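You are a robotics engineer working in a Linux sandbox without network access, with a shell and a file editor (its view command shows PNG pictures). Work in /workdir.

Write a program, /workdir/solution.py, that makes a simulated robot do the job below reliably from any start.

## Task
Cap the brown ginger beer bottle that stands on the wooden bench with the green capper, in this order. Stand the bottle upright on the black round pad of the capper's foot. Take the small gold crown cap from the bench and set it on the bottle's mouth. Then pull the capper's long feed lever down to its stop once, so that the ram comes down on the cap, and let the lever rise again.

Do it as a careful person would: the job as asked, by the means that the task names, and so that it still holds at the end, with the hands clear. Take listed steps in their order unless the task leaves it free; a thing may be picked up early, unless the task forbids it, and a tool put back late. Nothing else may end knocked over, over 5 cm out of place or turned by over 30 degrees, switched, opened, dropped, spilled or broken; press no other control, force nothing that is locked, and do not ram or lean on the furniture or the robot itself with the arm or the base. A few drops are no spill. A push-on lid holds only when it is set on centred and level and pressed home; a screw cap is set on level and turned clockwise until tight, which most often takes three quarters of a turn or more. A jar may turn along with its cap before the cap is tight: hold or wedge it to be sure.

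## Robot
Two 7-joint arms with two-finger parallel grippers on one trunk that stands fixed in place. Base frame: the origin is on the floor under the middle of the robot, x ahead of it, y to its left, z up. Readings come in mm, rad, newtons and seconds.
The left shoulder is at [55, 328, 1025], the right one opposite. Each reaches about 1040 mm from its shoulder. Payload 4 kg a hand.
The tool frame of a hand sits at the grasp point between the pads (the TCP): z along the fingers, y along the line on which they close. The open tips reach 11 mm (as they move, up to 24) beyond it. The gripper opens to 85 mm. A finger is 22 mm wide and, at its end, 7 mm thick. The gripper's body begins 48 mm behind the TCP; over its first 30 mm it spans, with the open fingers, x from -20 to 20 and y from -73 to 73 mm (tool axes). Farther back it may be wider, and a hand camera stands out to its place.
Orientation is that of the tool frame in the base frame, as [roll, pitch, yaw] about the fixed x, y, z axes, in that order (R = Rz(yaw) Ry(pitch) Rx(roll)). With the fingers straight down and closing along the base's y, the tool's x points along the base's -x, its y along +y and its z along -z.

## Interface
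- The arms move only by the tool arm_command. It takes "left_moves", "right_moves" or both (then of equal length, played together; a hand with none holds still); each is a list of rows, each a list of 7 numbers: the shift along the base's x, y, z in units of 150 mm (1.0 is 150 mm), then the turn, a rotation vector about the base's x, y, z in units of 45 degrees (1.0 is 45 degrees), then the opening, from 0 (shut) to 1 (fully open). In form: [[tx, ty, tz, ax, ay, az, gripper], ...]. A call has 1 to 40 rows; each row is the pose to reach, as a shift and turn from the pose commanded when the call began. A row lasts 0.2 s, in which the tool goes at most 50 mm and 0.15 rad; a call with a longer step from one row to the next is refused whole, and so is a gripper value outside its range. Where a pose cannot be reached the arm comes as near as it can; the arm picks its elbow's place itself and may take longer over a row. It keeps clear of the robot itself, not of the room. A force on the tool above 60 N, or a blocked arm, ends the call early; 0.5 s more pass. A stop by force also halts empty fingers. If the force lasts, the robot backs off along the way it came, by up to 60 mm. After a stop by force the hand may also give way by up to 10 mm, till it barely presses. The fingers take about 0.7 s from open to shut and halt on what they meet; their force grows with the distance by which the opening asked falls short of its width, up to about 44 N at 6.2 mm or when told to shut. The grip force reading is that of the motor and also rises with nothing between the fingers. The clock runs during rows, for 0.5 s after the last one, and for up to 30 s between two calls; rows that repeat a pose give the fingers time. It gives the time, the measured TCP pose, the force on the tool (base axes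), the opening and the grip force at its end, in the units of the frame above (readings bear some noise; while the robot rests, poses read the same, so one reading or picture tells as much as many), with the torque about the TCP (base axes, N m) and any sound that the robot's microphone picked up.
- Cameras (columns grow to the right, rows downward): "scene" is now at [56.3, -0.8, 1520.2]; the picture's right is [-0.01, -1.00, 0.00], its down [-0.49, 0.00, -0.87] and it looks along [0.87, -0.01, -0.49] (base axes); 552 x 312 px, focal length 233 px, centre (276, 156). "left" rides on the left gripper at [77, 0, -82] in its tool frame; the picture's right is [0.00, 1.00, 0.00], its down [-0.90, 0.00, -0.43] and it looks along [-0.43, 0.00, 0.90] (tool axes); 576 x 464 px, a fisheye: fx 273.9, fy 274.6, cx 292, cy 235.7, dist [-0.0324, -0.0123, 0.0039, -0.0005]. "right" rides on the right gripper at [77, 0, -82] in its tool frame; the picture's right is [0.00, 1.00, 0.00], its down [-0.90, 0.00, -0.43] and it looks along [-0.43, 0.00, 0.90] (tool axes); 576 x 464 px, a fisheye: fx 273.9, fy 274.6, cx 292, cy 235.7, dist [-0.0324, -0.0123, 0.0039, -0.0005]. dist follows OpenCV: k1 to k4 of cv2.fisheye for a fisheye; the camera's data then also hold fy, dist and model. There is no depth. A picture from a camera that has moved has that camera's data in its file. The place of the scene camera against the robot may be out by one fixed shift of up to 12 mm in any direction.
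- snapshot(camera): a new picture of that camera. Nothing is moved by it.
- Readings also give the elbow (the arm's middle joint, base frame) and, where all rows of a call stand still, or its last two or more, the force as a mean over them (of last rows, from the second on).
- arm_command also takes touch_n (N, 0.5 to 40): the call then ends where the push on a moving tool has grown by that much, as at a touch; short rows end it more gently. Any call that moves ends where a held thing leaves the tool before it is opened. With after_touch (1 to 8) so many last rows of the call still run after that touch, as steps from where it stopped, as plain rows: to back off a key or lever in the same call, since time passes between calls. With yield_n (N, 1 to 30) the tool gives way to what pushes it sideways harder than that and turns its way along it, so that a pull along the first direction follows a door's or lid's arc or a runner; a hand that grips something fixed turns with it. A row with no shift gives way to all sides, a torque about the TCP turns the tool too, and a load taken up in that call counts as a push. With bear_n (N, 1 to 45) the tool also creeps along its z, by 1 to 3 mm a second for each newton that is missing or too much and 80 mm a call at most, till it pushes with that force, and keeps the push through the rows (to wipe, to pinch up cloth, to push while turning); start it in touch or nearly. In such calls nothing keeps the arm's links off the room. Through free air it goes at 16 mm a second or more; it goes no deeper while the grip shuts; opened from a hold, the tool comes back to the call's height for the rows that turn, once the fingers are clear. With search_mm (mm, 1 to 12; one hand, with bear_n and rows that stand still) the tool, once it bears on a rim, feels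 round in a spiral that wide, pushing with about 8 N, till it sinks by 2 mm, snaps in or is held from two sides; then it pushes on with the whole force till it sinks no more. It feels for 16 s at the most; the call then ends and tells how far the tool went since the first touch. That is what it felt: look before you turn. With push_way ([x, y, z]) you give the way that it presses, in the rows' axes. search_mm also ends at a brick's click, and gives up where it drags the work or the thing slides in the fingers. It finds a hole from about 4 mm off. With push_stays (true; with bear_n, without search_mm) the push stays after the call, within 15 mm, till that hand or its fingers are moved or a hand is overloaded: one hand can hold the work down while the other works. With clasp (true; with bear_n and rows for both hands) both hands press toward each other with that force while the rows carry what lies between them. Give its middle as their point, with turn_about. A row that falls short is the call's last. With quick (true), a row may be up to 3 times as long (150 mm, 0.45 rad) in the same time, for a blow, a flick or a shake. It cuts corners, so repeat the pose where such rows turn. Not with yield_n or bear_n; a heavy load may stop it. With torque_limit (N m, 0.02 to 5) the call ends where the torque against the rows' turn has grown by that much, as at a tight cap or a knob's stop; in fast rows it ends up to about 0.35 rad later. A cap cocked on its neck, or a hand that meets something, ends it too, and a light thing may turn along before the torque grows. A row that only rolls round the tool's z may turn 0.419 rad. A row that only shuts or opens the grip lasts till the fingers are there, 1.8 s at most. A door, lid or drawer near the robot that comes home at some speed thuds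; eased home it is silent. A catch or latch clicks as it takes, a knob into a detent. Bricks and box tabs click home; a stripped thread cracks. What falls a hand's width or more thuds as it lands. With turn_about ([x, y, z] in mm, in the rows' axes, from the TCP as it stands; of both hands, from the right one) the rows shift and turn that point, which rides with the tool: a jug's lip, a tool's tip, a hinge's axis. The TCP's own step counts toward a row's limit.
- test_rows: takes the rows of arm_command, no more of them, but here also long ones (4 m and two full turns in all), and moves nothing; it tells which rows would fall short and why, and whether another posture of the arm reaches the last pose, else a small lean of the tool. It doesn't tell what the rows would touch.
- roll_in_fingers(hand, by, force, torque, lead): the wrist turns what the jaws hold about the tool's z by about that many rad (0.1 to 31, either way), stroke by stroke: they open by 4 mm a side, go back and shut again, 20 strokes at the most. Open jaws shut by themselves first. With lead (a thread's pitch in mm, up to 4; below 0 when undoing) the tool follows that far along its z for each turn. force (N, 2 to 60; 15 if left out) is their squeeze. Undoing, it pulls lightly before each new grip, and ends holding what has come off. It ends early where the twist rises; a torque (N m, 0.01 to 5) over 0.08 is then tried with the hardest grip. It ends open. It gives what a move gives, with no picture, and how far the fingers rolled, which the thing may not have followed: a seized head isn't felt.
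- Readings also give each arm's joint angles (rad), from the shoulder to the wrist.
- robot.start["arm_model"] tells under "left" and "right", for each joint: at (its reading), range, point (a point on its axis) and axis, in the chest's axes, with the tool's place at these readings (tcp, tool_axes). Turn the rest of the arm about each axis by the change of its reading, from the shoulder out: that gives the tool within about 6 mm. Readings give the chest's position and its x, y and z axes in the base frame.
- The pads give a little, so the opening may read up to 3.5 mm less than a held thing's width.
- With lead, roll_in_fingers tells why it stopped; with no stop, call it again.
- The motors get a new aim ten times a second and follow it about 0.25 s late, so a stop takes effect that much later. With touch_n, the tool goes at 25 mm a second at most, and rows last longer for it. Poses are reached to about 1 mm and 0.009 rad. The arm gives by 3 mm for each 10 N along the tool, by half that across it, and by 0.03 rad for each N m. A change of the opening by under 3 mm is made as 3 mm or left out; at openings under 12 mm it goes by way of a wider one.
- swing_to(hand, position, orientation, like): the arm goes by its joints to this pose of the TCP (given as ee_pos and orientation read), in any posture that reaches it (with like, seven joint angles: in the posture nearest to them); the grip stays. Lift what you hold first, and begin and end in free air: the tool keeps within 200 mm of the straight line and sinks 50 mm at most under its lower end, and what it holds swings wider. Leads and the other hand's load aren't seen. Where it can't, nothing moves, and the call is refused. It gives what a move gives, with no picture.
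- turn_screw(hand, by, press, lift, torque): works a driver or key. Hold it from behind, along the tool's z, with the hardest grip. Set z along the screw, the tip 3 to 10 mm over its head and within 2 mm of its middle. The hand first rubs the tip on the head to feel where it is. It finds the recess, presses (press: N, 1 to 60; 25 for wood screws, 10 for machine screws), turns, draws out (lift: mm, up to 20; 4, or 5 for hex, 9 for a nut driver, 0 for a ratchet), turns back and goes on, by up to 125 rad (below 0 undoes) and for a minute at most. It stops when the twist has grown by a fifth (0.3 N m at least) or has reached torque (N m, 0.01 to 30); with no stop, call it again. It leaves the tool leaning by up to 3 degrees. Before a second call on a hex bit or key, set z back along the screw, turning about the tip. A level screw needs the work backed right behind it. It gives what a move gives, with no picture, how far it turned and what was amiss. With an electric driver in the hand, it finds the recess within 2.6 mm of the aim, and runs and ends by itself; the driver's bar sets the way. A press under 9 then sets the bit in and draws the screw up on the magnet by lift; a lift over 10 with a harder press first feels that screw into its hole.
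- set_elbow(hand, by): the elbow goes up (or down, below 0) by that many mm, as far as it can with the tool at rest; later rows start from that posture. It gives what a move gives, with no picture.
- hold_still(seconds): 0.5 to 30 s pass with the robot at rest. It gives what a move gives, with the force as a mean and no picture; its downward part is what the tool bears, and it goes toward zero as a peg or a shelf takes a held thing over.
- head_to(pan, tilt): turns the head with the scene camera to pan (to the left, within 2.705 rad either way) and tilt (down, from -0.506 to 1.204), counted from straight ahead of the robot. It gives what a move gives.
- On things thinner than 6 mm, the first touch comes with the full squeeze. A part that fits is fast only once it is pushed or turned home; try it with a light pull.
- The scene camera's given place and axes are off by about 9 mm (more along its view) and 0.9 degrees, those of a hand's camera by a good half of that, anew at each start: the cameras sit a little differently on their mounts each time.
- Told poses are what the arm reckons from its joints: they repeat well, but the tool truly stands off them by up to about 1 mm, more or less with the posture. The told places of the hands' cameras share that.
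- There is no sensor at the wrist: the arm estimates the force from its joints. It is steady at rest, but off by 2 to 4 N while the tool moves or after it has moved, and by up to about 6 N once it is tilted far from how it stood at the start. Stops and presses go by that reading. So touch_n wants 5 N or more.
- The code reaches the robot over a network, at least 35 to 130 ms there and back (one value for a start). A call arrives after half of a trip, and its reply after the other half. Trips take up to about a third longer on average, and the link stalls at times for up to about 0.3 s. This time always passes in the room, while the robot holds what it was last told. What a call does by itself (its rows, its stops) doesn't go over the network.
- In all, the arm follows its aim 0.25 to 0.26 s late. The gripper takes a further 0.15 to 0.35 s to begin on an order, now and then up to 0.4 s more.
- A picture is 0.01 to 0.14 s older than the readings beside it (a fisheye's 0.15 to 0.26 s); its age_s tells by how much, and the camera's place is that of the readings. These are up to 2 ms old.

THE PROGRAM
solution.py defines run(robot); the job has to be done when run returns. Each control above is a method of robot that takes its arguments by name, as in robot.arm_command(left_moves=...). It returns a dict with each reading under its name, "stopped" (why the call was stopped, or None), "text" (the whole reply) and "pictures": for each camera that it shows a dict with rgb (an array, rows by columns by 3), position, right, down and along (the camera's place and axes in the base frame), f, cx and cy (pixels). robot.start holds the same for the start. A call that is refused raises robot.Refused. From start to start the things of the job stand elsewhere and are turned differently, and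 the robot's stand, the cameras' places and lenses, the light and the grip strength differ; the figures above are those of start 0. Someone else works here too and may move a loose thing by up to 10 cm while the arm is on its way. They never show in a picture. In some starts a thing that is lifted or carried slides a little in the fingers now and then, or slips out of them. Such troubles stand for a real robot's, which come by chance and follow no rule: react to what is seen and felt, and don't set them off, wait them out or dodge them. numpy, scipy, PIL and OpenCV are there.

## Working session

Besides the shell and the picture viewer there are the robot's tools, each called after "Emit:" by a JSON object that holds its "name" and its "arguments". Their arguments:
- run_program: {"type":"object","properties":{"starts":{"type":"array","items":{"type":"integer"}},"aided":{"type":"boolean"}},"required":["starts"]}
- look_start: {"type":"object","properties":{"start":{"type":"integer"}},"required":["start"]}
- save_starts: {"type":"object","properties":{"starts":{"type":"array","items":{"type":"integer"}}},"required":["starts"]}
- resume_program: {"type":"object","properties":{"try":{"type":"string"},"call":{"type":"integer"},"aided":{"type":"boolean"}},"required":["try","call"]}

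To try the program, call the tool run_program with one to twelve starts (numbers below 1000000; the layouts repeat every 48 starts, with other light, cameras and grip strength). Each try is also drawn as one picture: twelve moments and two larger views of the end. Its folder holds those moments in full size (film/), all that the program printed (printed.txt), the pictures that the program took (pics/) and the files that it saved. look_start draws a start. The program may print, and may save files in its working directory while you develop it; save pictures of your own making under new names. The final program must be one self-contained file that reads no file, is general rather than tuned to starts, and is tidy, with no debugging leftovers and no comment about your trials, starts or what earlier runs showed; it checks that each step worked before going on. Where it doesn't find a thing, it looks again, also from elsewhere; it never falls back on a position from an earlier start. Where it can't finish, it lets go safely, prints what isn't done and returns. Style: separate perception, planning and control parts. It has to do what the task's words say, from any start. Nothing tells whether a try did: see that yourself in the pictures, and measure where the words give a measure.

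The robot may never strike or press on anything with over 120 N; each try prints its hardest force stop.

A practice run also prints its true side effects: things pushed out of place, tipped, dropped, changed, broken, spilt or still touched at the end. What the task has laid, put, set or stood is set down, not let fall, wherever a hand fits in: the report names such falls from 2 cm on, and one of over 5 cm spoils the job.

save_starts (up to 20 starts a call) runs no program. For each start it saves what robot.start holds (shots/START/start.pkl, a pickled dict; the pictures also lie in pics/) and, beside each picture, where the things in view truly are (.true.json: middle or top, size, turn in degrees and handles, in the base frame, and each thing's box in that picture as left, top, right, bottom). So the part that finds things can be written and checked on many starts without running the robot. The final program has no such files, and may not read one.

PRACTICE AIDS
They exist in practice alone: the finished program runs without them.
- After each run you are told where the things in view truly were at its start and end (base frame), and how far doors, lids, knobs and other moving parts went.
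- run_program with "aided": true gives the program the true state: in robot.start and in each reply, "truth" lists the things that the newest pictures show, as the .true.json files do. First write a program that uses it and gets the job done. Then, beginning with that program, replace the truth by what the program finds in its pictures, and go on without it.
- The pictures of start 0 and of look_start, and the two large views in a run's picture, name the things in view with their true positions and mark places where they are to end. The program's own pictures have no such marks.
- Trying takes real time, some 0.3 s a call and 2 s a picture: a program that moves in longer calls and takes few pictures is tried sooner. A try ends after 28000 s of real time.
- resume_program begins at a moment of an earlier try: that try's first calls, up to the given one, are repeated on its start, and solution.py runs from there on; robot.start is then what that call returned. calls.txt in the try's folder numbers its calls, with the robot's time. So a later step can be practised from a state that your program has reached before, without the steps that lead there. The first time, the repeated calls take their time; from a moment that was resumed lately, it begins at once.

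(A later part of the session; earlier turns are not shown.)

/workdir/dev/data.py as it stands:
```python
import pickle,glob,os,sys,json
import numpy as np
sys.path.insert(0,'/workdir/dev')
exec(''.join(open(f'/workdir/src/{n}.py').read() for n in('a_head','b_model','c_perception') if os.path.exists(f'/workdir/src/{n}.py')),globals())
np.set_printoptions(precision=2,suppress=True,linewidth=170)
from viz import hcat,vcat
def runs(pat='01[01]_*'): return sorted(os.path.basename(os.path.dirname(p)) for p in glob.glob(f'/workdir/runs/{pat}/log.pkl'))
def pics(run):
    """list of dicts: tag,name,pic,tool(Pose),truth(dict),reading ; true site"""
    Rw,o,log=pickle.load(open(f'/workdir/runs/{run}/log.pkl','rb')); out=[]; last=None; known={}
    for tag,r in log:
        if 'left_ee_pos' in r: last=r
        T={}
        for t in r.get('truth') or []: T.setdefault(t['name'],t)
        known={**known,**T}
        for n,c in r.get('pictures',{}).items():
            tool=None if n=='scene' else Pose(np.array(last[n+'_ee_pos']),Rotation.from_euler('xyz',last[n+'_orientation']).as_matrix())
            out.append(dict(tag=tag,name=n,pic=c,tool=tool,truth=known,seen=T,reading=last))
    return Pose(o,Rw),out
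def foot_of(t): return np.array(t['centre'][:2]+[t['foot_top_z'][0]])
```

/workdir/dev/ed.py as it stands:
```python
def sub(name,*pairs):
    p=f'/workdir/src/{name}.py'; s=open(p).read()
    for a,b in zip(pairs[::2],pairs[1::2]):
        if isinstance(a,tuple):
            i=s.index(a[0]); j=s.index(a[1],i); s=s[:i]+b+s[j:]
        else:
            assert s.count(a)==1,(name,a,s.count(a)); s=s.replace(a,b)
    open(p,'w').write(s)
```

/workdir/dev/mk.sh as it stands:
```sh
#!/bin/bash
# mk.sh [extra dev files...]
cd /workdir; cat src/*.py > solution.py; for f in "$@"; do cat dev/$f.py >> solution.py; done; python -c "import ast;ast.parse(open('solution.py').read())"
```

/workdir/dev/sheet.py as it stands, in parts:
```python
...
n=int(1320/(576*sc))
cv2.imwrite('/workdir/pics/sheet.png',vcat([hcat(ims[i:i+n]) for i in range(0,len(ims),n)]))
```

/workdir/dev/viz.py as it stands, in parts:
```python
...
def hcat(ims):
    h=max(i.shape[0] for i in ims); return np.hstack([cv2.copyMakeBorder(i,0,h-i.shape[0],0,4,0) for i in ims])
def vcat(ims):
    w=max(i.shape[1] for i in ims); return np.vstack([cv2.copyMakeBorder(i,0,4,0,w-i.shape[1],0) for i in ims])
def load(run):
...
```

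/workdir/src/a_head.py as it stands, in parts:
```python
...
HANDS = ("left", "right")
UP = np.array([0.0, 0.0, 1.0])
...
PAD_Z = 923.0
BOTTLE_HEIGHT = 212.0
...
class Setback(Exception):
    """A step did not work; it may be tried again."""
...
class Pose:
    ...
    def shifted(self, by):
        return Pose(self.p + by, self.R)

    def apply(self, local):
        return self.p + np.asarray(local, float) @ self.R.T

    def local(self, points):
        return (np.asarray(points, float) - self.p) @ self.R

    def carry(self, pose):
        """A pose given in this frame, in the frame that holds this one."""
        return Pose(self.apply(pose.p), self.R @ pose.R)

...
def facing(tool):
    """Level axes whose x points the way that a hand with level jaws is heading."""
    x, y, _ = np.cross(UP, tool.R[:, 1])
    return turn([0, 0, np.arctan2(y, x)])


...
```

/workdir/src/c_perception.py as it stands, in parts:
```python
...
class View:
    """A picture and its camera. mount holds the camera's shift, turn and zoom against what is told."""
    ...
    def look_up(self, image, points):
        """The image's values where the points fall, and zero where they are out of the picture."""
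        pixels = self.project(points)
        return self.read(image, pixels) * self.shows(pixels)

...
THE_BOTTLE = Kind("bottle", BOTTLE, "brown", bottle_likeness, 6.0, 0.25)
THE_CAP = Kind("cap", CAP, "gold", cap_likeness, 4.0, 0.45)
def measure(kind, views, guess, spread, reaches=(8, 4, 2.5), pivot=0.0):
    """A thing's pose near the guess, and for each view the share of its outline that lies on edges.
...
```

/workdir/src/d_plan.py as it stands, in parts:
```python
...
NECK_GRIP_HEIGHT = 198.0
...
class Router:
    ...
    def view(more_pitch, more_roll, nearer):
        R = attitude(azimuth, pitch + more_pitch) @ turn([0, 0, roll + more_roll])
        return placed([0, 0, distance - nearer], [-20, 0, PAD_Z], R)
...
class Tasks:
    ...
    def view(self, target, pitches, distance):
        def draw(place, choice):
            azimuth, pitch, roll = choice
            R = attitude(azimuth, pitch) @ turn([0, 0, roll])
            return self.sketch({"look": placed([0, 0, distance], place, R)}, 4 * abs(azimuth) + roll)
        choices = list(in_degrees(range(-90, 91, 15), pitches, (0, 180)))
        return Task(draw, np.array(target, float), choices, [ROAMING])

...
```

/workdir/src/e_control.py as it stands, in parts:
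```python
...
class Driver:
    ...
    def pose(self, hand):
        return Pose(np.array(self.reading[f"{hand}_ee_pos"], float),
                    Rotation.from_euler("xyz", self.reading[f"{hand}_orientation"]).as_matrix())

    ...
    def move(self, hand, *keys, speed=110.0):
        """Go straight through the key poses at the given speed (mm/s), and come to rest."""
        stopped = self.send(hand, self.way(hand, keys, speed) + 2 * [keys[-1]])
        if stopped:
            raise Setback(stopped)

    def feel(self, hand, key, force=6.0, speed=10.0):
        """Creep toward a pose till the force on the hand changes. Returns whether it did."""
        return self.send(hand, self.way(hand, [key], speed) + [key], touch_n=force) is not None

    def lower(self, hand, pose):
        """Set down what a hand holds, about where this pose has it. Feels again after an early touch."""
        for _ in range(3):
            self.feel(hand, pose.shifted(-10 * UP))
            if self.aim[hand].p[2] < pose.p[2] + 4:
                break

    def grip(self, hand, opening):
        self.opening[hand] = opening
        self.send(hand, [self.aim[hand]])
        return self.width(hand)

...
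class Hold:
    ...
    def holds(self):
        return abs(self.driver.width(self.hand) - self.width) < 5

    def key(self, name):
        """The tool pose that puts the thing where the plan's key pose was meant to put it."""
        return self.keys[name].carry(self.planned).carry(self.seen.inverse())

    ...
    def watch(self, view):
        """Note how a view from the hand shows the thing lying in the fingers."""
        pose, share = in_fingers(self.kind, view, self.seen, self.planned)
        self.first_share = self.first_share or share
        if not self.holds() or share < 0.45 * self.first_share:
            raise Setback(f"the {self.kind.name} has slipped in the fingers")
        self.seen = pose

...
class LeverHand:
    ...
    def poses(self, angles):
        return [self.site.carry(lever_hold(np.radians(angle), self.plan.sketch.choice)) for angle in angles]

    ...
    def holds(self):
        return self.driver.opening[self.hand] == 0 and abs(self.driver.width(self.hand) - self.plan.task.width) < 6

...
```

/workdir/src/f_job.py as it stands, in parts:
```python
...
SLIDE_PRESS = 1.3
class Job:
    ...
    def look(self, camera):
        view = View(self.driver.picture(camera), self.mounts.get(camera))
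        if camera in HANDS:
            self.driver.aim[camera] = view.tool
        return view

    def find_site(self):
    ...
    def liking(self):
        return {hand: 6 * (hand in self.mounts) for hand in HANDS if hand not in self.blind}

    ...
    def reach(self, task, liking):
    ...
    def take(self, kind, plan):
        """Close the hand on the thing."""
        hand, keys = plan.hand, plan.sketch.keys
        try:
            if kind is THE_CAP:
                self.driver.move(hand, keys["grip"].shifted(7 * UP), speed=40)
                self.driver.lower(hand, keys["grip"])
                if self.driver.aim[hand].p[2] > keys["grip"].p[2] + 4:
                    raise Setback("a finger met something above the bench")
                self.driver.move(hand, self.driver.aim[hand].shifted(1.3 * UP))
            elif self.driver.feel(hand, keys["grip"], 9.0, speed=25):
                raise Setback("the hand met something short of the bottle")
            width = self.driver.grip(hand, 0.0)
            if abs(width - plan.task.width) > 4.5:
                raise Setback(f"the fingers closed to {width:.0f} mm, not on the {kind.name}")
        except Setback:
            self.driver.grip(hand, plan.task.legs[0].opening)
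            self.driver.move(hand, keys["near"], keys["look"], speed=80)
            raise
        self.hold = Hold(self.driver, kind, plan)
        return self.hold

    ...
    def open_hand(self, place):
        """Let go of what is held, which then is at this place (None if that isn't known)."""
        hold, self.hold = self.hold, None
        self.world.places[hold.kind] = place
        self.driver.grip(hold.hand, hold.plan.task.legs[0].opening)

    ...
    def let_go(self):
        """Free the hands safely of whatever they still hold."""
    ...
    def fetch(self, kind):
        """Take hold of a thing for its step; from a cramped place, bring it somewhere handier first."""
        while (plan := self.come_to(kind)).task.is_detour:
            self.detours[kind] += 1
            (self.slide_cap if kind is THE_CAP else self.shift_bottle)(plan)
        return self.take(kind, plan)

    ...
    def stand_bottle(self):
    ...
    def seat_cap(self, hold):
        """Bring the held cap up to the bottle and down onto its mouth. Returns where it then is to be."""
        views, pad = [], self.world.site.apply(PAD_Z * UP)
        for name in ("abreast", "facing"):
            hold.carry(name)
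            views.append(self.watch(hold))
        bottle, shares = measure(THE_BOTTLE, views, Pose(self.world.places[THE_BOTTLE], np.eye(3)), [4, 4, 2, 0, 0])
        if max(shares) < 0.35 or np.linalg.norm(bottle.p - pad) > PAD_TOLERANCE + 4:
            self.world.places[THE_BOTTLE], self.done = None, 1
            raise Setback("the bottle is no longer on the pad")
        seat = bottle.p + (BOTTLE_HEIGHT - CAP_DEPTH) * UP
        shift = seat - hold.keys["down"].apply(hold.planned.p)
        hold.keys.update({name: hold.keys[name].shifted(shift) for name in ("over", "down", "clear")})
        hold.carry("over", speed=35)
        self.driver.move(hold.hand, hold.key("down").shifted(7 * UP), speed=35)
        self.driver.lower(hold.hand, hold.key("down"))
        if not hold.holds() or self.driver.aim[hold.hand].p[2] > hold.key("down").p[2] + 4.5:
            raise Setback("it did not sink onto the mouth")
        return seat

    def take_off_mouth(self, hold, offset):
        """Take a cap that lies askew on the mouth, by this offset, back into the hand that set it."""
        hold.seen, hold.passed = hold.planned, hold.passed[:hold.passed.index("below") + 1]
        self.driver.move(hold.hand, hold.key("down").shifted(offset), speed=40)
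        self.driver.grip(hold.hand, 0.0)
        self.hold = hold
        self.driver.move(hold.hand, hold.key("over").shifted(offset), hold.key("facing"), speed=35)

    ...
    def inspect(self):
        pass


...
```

```bash
cd /workdir/dev; cat > /tmp/p.py <<'EOF'
import sys; sys.path.insert(0,'/workdir/dev')
from ed import sub
sub('c_perception','@dataclass\nclass World:','''def shows_capped(view, foot):
    """Whether a view shows the bottle standing about at this point, with gold on its mouth."""
    pose, (share,) = measure(THE_BOTTLE, [view], Pose(foot, np.eye(3)), [8, 8, 4, 0, 0], (14, 7, 3))
    top = [pose.apply([x, y, BOTTLE_HEIGHT + z]) for x, y, z in itertools.product((-6, 0, 6), (-6, 0, 6), (-5, 0))]
    gold = view.look_up(view.gold, np.array(top)).mean()
    global DBG; DBG=(share,gold)
    return share > 0.4 and gold > 0.3


@dataclass
class World:''')
EOF
python /tmp/p.py; cat > t_capped.py <<'EOF'
from data import *
import data
for run in runs(sys.argv[1]):
    S,P=pics(run); f=f'/workdir/runs/{run}/mounts.pkl'; mounts=pickle.load(open(f,'rb'))[2] if os.path.exists(f) else {}
    s=''
    for c in P:
        if c['tag'] not in('final','c clear','b clear','snapshot:set_cap<set_cap','snapshot:stand_bottle<stand_bottle') and 'inspect' not in c['tag'] and 'is_capped' not in c['tag']: continue
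        cap=c['truth'].get('crown cap'); on=cap is not None and not 0<cap['centre'][2]<1100
        v=View(c['pic'],mounts.get(c['name'])); foot=S.apply(PAD_Z*UP); r=shows_capped(v,foot); sh,g=data.DBG
        s+=f" {c['name'][0]}{'+' if on else '-'}{sh:.2f}/{g:.2f}"
        if on and c['name']!='scene':
            seat=foot+206*UP; cap,(share,)=measure(THE_CAP,[v],Pose(seat,np.eye(3)),[3,3,3,.1,.1]); s+=f'[{share:.2f} {np.linalg.norm(cap.p-seat):.1f} {np.degrees(np.arccos(cap.R[2,2])):.0f}]'
    print(run,s)
EOF
python t_capped.py '01[0135]_*'
```

```text
010_start22  r-0.91/0.01 r+0.59/0.85[0.92 3.9 1]
010_start3  l-0.83/0.01 l+0.50/0.92[0.89 3.3 4]
011_start48  l-0.78/0.01 l+0.39/0.97[0.95 4.2 3] l+0.40/0.97[0.27 0.1 1]
011_start49 
011_start52  r-0.83/0.01 r+0.56/0.96[0.89 4.0 1] r+0.47/0.95[0.54 2.9 7]
011_start54  l-0.74/0.00 l+0.45/0.91[0.92 6.0 2] l+0.25/0.91[0.26 3.2 1]
011_start58  l-0.90/0.00 l+0.63/0.88[0.82 4.9 4] r+0.63/0.95[0.48 4.3 9]
011_start61  r-0.75/0.02 r+0.50/0.95[0.75 7.3 3] r+0.53/0.95[0.20 4.9 2]
011_start64  r-0.88/0.01 r+0.52/0.95[0.97 4.3 1] r+0.51/0.94[0.26 1.1 9]
011_start73  r-0.76/0.00 r+0.61/0.93[0.92 5.4 2] r+0.48/0.96[0.32 2.7 4]
011_start75  l-0.53/0.01 l+0.48/0.91[0.92 8.2 2] l+0.34/0.96[0.57 5.2 10]
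011_start80  l-0.82/0.00
013_start1  r-0.15/0.00 r-0.11/0.01
013_start11  r-0.44/0.00 r-0.83/0.06 s-0.87/0.01 s-0.00/0.00 r+0.61/0.92[1.00 2.6 3]
013_start18  r-0.97/0.01 r-0.81/0.01 s-0.81/0.00 r+0.56/0.94[0.96 1.0 1]
013_start21  r-0.83/0.00 r-0.95/0.01 s-0.00/0.00 l+0.57/0.91[0.93 1.7 1]
013_start24  r-0.72/0.00 r-0.82/0.00 s-0.65/0.00 r+0.52/0.93[0.96 1.0 1]
013_start29  r-0.69/0.00 r-0.84/0.00 s-0.76/0.00 r+0.58/0.90[0.99 1.6 1]
013_start32  r-0.74/0.00 r-0.79/0.01 s-0.10/0.00 r+0.60/0.95[1.00 3.8 2]
013_start33  l-0.52/0.00 l-0.75/0.04 s-0.20/0.00 l+0.53/0.93[0.93 1.9 1]
015_start1  r-0.42/0.00 r-0.85/0.05 s-0.94/0.01 r+0.59/0.92[0.96 1.2 1]
015_start18  r-0.93/0.02 r-0.83/0.01 s-0.82/0.00 r+0.59/0.91[0.92 1.1 1]
015_start21  r-0.83/0.00 r-0.96/0.00 s-0.00/0.00 r+0.63/0.88[0.97 1.5 2]
015_start49  r-0.60/0.00 r-0.85/0.00 s-1.00/0.00 r+0.59/0.90[0.95 3.1 1]
015_start50  r-0.70/0.00 r-0.78/0.00 s-0.71/0.00 r+0.53/0.88[0.94 0.9 1]
015_start53  r-0.69/0.00 r-0.87/0.00 s-0.78/0.00 r+0.59/0.91[0.95 2.4 2]
```

```bash
cd /workdir/dev; cat > /tmp/p.py <<'EOF'
import sys; sys.path.insert(0,'/workdir/dev')
from ed import sub
sub('c_perception','''    gold = view.look_up(view.gold, np.array(top)).mean()
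    global DBG; DBG=(share,gold)
    return share > 0.4 and gold > 0.3
''','''    return share > 0.2 and view.look_up(view.gold, np.array(top)).mean() > 0.4
''')
sub('f_job',
'''            self.take_off_mouth(hold, cap.p - seat)
        raise Setback("it does not sit on the mouth")
''','''            if retakes_left:
                self.take_off_mouth(hold, cap.p - seat)
        if not self.sees_capped():
            raise Setback("it does not sit on the mouth")
''',
'''        for _ in range(3):
            seat = self.seat_cap(hold)''','''        for retakes_left in (2, 1, 0):
            seat = self.seat_cap(hold)''',
'''    def inspect(self):
        pass
''','''    def inspect(self):
        with suppress(Setback):
            if self.sees_capped():
                print("Done: the bottle stands capped on the pad.")
                return
        print("All steps were taken, but the capped bottle is not to be seen on the pad.")
''',
'''    def survey(self, hand):''','''    def sees_capped(self):
        """Look, if need be from closer by, whether the bottle stands on the pad with the cap on it."""
        foot = self.world.places[THE_BOTTLE]
        if any(shows_capped(self.look(camera), foot) for camera in ("scene", *HANDS)):
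            return True
        neck = self.world.site.local(foot) + NECK_GRIP_HEIGHT * UP
        plan = self.reach(self.planner.tasks.view(neck, (0, 15), 190), self.liking())
        return shows_capped(self.look(plan.hand), foot)

    def survey(self, hand):''',
'CAP_TOLERANCE = 4.0','CAP_TOLERANCE = 5.0',
'except Setback as setback:\n                setbacks','except Exception as setback:\n                setbacks')
EOF
python /tmp/p.py
cat > x_seat.py <<'EOF'

def HOOK(job):
    spy=job.driver.robot; d=job.driver
    job.find_site(); job.done=1; job.stand_bottle(); job.done=2
    hold=None
    for off in [(0,4),(4,0),(0,-6),(-6,0),(7,0),(0,8),(0,0)]:
        try:
            if hold is None:
                job.let_go(); hold=job.fetch(THE_CAP); hold.carry('lifted'); job.watch(hold); hold.carry('drawn','below')
            for name in ("abreast","facing"): hold.carry(name); job.watch(hold)
            b=np.array(spy.known[THE_BOTTLE]['centre']); seat=b+100*UP; o=facing(hold.keys['down'])@[*off,0]
            shift=seat+o-hold.keys["down"].apply(hold.planned.p)
            hold.keys.update({name: hold.keys[name].shifted(shift) for name in ("over","down","clear")})
            hold.carry("over",speed=35); d.move(hold.hand,hold.key("down").shifted(7*UP),speed=35); d.lower(hold.hand,hold.key("down"))
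            h=d.aim[hold.hand].p[2]-hold.key('down').p[2]
            job.open_hand(None); d.move(hold.hand,hold.keys['clear'],speed=60)
            cap,(share,)=measure(THE_CAP,[job.look(hold.hand)],Pose(seat,np.eye(3)),[3,3,3,.1,.1]); F=facing(hold.keys['down'])
            c=spy.known[THE_CAP]; b2=np.array(spy.known[THE_BOTTLE]['centre'])
            SAY('\n',off,f'high {h:.1f} share {share:.2f}',F.T@(cap.p-seat),f'tilt {np.degrees(np.arccos(cap.R[2,2])):.0f} TRUE',F.T@(c['centre']-b2),c['tilt'],'bottle moved',F.T@(b2-b))
            if share<0.45: hold=None; continue
            if off!=(0,0): job.take_off_mouth(hold,cap.p-seat-o)
        except Setback as e: SAY('\nSetback',e); hold=None
    job.done=3; job.run()
EOF
cd ..; dev/mk.sh spy x_seat
```

```text
(no output)
```

Emit:
{"name": "run_program", "arguments": {"starts": [53], "aided": true}}

```text
start 53: the program ran to its end; ended at 330 s after 192 calls; force stops 0; side effects: none; picture: runs/016_start53/film.png
truly, at the start (base frame, mm): ginger beer bottle middle [454.0, 206.0, 1011.0], turned -129.0 degrees; bottle capper foot top [651.0, 255.0, 923.0], turned -45.0 degrees; crown cap middle [485.0, 85.0, 908.0], turned 48.0 degrees; left ginger beer bottle's neck top [454.0, 206.0, 1111.0], turned -129.0 degrees; bottle capper lever middle [676.0, 234.0, 1378.0], turned to -0.0 degrees (shut 0.0, open 85.0); jam jar middle [399.0, -344.0, 1209.0], turned -159.0 degrees; jam jar middle [470.0, -274.0, 1209.0], turned -179.0 degrees; jam jar middle [327.0, -421.0, 1209.0], turned -143.0 degrees; jam jar middle [469.0, -424.0, 1209.0], turned -118.0 degrees; jam jar middle [538.0, -351.0, 1209.0], turned -85.0 degrees; fruit press plate middle [332.0, 516.0, 1250.0], slid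 to 0.0 (shut 0.0, open 172.0); jam jar middle [396.0, -494.0, 1209.0], turned -113.0 degrees; storage jar middle [471.0, -297.0, 1550.0], turned -139.0 degrees; capper ram middle [651.0, 255.0, 1232.0], slid to -0.0 (shut 0.0, open 50.0); strawberry middle [619.0, 506.0, 925.0], turned -133.0 degrees; berry bowl middle [636.0, 523.0, 926.0], turned -135.0 degrees
truly, at the end (base frame, mm): ginger beer bottle middle [651.0, 256.0, 1029.0], turned -159.0 degrees; bottle capper foot top [651.0, 255.0, 923.0], turned -45.0 degrees; left ginger beer bottle's neck top [651.0, 256.0, 1129.0], turned -159.0 degrees; bottle capper lever middle [676.0, 234.0, 1378.0], turned to -0.0 degrees (shut 0.0, open 85.0); capper ram middle [651.0, 255.0, 1232.0], slid to 0.0 (shut 0.0, open 50.0); pickle jar middle [753.0, 425.0, 1549.0], turned -84.0 degrees; pickle jar middle [823.0, 353.0, 1549.0], turned -5.0 degrees; pickle jar middle [894.0, 278.0, 1549.0], turned -21.0 degrees; can crusher ram middle [863.0, -14.0, 1166.0], slid to -0.0 (shut 0.0, open 115.0); fruit press crank middle [298.0, 482.0, 1312.0], turned to 0.0 degrees (shut 0.0, open 360.0); jam jar middle [470.0, -274.0, 1209.0], turned -179.0 degrees; fruit press plate middle [332.0, 516.0, 1250.0], slid to 0.0 (shut 0.0, open 172.0); can crusher lever middle [888.0, -34.0, 1346.0], turned to -0.0 degrees (shut 0.0, open 85.0)
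truly, parts that move: bottle capper lever turns from 0 (shut) to 85 (open) degrees: -0 at the start, -0 to 54.9 on the way, -0 at the end; fruit press plate slides from 0 (shut) to 172 (open) mm: 0 at the start, 0 to 0 on the way, 0 at the end; capper ram slides from 0 (shut) to 50 (open) mm: -0 at the start, -0 to 32.3 on the way, 0 at the end; can crusher ram slides from 0 (shut) to 115 (open) mm: -0 at the start, -0 to -0 on the way, -0 at the end; fruit press crank turns from 0 (shut) to 360 (open) degrees: 0 at the start, 0 to 0 on the way, 0 at the end; can crusher lever turns from 0 (shut) to 85 (open) degrees: -0 at the start, -0 to -0 on the way, -0 at the end
Sr40 Br40 [15]w59.1 [32]stood [-0.8  0. ] [-1.4  0. ] Cr27 [39]w33.9 
 (0, 4) high -0.2 share 0.92 [0.6 2.6 0.4] tilt 2 TRUE [  0.    1.4 104. ] 0 bottle moved [0.7 0.7 0. ] 
 (4, 0) high 0.0 share 1.00 [ 1.4 -0.1  0.7] tilt 1 TRUE [  1.4  -0.  104. ] 0 bottle moved [ 1.4 -0.   0. ] 
 (0, -6) high 3.4 share 0.00 [0. 0. 0.] tilt 0 TRUE [-50.2  -0.6 112. ] 15 bottle moved [0. 0. 0.] Cr27 [90]w32.4 
 (-6, 0) high 9.1 share 0.74 [-1.8  0.6  4.2] tilt 3 TRUE [ -7.1   0.  110. ] 180 bottle moved [0. 0. 0.] 
 (7, 0) high 3.0 share 0.62 [1.7 1.1 5.8] tilt 5 TRUE [ -2.1  -0.7 110. ] 180 bottle moved [0. 0. 0.] 
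 (0, 8) high 4.7 share 0.22 [1.6 4.  1.6] tilt 3 TRUE [ -5.6   8.5 110. ] 180 bottle moved [0. 0. 0.] Vr55 Vr46 Vr70 Vr80 Vr59 Vr43 Vr72 
Setback the cap is not to be seen Ll50 [183]pulled [-90. -20. 180.] a54.8 6@50.0 6@51.7 5@53.2 6@54.4 14@54.6 21@54.7 29@54.9 Vr92 
[192] Done: the bottle stands capped on the pad. 
 t=329.6
```

```bash
cd /workdir/dev; python lg.py 016_start53 72 110 | grep -v follow | cut -c1-150; cat > sheet2.py <<'EOF'
"""sheet2.py run idx,idx,... [scale] [crop x0,y0,x1,y1]"""
from data import *
Rw,o,log=pickle.load(open(f'/workdir/runs/{sys.argv[1]}/log.pkl','rb')); sc=float(sys.argv[3]) if len(sys.argv)>3 else .55; ims=[]
for i in map(int,sys.argv[2].split(',')):
    for n,c in log[i][1]['pictures'].items():
        im=np.ascontiguousarray(c['rgb'][:,:,::-1])
        if len(sys.argv)>4: x0,y0,x1,y1=map(int,sys.argv[4].split(',')); im=im[y0:y1,x0:x1]
        im=cv2.resize(im,None,fx=sc,fy=sc,interpolation=cv2.INTER_AREA if sc<1 else cv2.INTER_CUBIC); cv2.putText(im,str(i),(4,14),0,0.5,(0,255,255),1); ims.append(im)
n=max(1,int(1330/ims[0].shape[1]))
cv2.imwrite('/workdir/pics/sheet.png',vcat([hcat(ims[i:i+n]) for i in range(0,len(ims),n)]))
EOF
```

```text
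72 arm_command:take_off_mouth        r t124.1 p[ -12.1    0.8 1151.5] F[-2.  0.  0.] w32.1 n1
73 arm_command:take_off_mouth        r t128.5 p[ -65.5    1.2 1154.8] F[1. 1. 1.] w32.1 n17
74 arm_command:                      r t130.4 p[ -87.6    1.6 1092.9] F[-1. -0.  3.] w32.1 n7
75 snapshot:watch                     tle[   1.    1. 1029.]t0 cap[ -69.    1. 1079.]t15 in[-9.  1. 22.]
76 arm_command:                      r t132.5 p[ -67.8    0.2 1154.5] F[-1.  0.  2.] w32.1 n7
77 snapshot:watch                     tle[   1.    1. 1029.]t0 cap[ -49.    0. 1141.]t15 in[-9.  0. 21.]
78 arm_command:                      r t135.1 p[ -18.7   -4.9 1155.7] F[-0. -0.  3.] w32.1 n10
79 arm_command:                      r t138.0 p[ -17.2   -4.9 1155.4] F[-15.  -0.  -3.] w32.1 n10
80 arm_command:                      r t139.4 p[ -17.1   -4.5 1155.2] F[-1. -0. -0.] w32.1 n10 STOP  the force on the tool changed b
81 arm_command:open_hand             r t140.6 p[ -16.1   -5.1 1155.6] F[ 0. -1.  1.] w43.5 n1
82 arm_command:                      r t143.1 p[-100.7   -5.7 1150.8] F[ 1. -1.  2.] w43.5 n10
83 snapshot:                         
84 snapshot:seek<come_to             
85 snapshot:seek<come_to             
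86 snapshot:seek<come_to             
88 snapshot:come_to<fetch            
89 arm_command:come_to<fetch         r t149.1 p[-103.4 -167.8  939. ] F[-0. -0. -1.] w43.5 n7
90 snapshot:come_to<fetch            
91 arm_command:take<take             r t150.3 p[-103.3 -167.8  935.1] F[-0. -3. -0.] w43.5 n3
92 arm_command:take<take             r t152.5 p[-103.8 -167.2  925.3] F[-0. -1.  1.] w43.5 n10 STOP  the force on the tool changed b
93 arm_command:take<take             r t153.7 p[-103.8 -167.2  926.1] F[-0. -0. -0.] w43.5 n3
94 arm_command:take<take             r t155.2 p[-103.9 -167.2  926.3] F[-0. -0. -0.] w32.4 n1
95 arm_command:                      r t156.8 p[-103.1 -168.1  958.4] F[ 1. -1.  0.] w32.4 n5
96 snapshot:watch                     tle[   1.    1. 1029.]t0 cap[ -92. -175.  941.]t180 in[-9.  1. 20.]
97 arm_command:                      r t158.0 p[-105.5 -166.7  966.6] F[ 1.  0. -1.] w32.4 n3
98 arm_command:                      r t161.1 p[-134.7    1.2  977.1] F[-0. -1.  0.] w32.4 n13
99 arm_command:                      r t163.6 p[ -89.     1.5 1090.7] F[0. 0. 2.] w32.4 n10
100 snapshot:watch                     tle[   1.    1. 1029.]t0 cap[ -71.    1. 1077.]t164 in[-9.  1. 20.]
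101 arm_command:                      r t165.7 p[ -66.9    1.1 1151. ] F[ 2. -0.  2.] w32.4 n7
102 snapshot:watch                     tle[   1.    1. 1029.]t0 cap[ -49.    1. 1138.]t164 in[-9.  0. 21.]
103 arm_command:                      r t168.1 p[ -24.4    1.2 1152.6] F[-0.  1.  3.] w32.4 n9
104 arm_command:                      r t170.6 p[ -19.7    1.1 1156.1] F[0. 1. 5.] w32.1 n10
105 arm_command:                      r t172.3 p[ -20.1    1.1 1155.9] F[0. 1. 3.] w32.1 n10 STOP  the force on the tool changed b
106 arm_command:                      r t174.0 p[ -19.9    1.1 1156. ] F[-0.  1.  2.] w32.1 n11 STOP  the force on the tool changed b
107 arm_command:                      r t175.5 p[ -19.5    1.6 1156.1] F[ 0. -0.  3.] w32.1 n11 STOP  the force on the tool changed b
108 arm_command:open_hand             r t176.7 p[ -19.7    1.5 1155.9] F[-1.  0.  1.] w43.5 n1
109 arm_command:                      r t179.2 p[-107.9    0.8 1150.6] F[1. 1. 1.] w43.5 n10
110 snapshot:                          tle[   1.    1. 1029.]t0 cap[  -6.    1. 1139.]t180
```

```bash
cd /workdir/dev; for r in 1 18 21 49 50 53; do python lg.py 015_start$r 0 200 | grep "seat_cap" | grep arm_c | tail -n +3 | cut -c38-100 | tr '\n' '|'; echo; done; python sheet2.py 016_start53 88,90,96,102,110,192 1.1 92,110,492,400
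```

```text
r t121.7 p[ -13.4  -10.4 1152.9] F[-2.  1.  1.] w34.0 n10|r t124.3 p[  -9.1   -6.6 1155.5] F[-2.  2. -2.] w34.0 n10|r t126.1 p[  -9.    -7.1 1151.1] F[0. 2. 1.] w34.0 n10 STOP  th|
r t133.9 p[ -18.7    0.3 1153.8] F[-3.  3. -0.] w33.9 n9|r t136.5 p[ -12.7    0.  1156.1] F[-2.  2. -1.] w33.9 n10|r t138.9 p[ -12.9    1.1 1150.9] F[-2.  3.  2.] w33.9 n10 STOP |
r t169.6 p[ -13.3   10.4 1152.2] F[-2.  2.  2.] w32.3 n9|r t172.2 p[  -9.6    6.6 1154.7] F[-3.  5. -2.] w32.3 n10|r t174.0 p[  -8.4    7.3 1150.3] F[-2.  4.  2.] w32.3 n10 STOP |
r t125.7 p[ -15.8  -12.2 1149.9] F[-1.  1.  2.] w34.0 n9|r t128.3 p[ -11.1   -9.8 1152.8] F[ 0. -1.  2.] w34.0 n10|r t130.0 p[ -11.1   -9.4 1149.1] F[-1. -1.  3.] w34.0 n10 STOP |
r t102.2 p[ -20.6    0.8 1152.2] F[ 3.  0. -2.] w32.1 n10|r t104.8 p[ -14.8    0.9 1156.3] F[ 3.  1. -1.] w32.1 n10|r t107.0 p[ -15.2    0.1 1151.4] F[ 4.  1. -0.] w32.1 n10 STOP |
r t87.7 p[ -18.2    2.1 1153. ] F[ 1. -0. -0.] w32.1 n9|r t90.2 p[ -13.1    0.8 1155.5] F[-2. -4. -1.] w32.1 n10|r t92.3 p[ -12.7    2.8 1150.4] F[ 2. -2.  2.] w32.1 n10 STOP  |
```

View /workdir/pics/sheet.png

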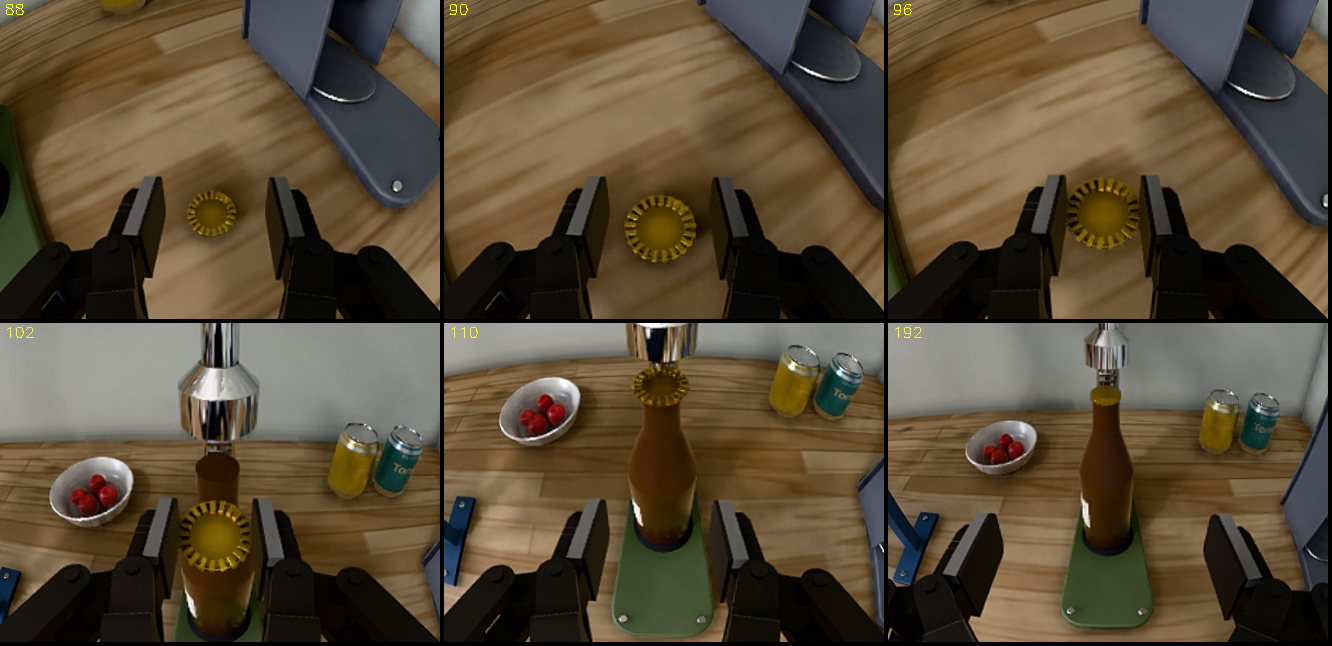

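```bash
cd /workdir/dev; cat > /tmp/p.py <<'EOF'
import sys; sys.path.insert(0,'/workdir/dev')
from ed import sub
sub('e_control',('    def lower(self','    def grip('),'''    def lower(self, hand, pose):
        """Feel down to about this pose, till two touches agree. Returns how far above it the hand stays."""
        height = np.inf
        for _ in range(5):
            self.feel(hand, pose.shifted(-8 * UP))
            before, height = height, self.aim[hand].p[2] - pose.p[2]
            if before - height < 1:
                break
        return height

''')
sub('f_job','''                self.driver.lower(hand, keys["grip"])
                if self.driver.aim[hand].p[2] > keys["grip"].p[2] + 4:
''','''                if self.driver.lower(hand, keys["grip"]) > 4:
''',
'''        self.driver.move(hold.hand, hold.key("down").shifted(7 * UP), speed=35)
        self.driver.lower(hold.hand, hold.key("down"))
        if not hold.holds() or self.driver.aim[hold.hand].p[2] > hold.key("down").p[2] + 4.5:
''','''        self.driver.move(hold.hand, hold.key("down").shifted(4 * UP), speed=35)
        if self.driver.lower(hold.hand, hold.key("down")) > 4 or not hold.holds():
''',
'''        self.driver.lower(hand, keys["grip"])
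        depth = self.driver.aim[hand].p - keys["grip"].p - SLIDE_PRESS * UP
''','''        depth = (self.driver.lower(hand, keys["grip"]) - SLIDE_PRESS) * UP
''')
EOF
python /tmp/p.py
cat > x_drop.py <<'EOF'

def HOOK(job):
    d=job.driver; rng=np.random.default_rng(int(job.start['pictures']['scene']['rgb'].sum())+DROP_SEED); rows0=d.rows
    left={THE_BOTTLE:rng.uniform(20,230),THE_CAP:rng.uniform(20,480)}
    def rows(hand,poses):
        R=rows0(hand,poses); hold=job.hold
        if hold and hold.kind in left and hold.kind.name in DROP and len(R)>3:
            way=np.linalg.norm(np.diff([d.aim[hand].p]+[p.p for p in poses],axis=0),axis=1).cumsum()
            if way[-1]<left[hold.kind]: left[hold.kind]-=way[-1]
            else:
                k=int(np.searchsorted(way,left.pop(hold.kind))); R=R[:k+1]+[list(R[k]) for _ in range(8)]+R[k+1:]; R=R[:40] if len(R)<=40 else R[:39]+R[-1:]
                for r in R[k+1:k+5]: r[6]=(hold.width+7)/85
                SAY('DROP',hold.kind.name,job.world.site.local(poses[k].apply(hold.seen.p)).round())
        return R
    d.rows=rows; job.run()
DROP=('bottle','cap'); DROP_SEED=0
EOF
cd ..; dev/mk.sh spy x_drop
```

```text
(no output)
```

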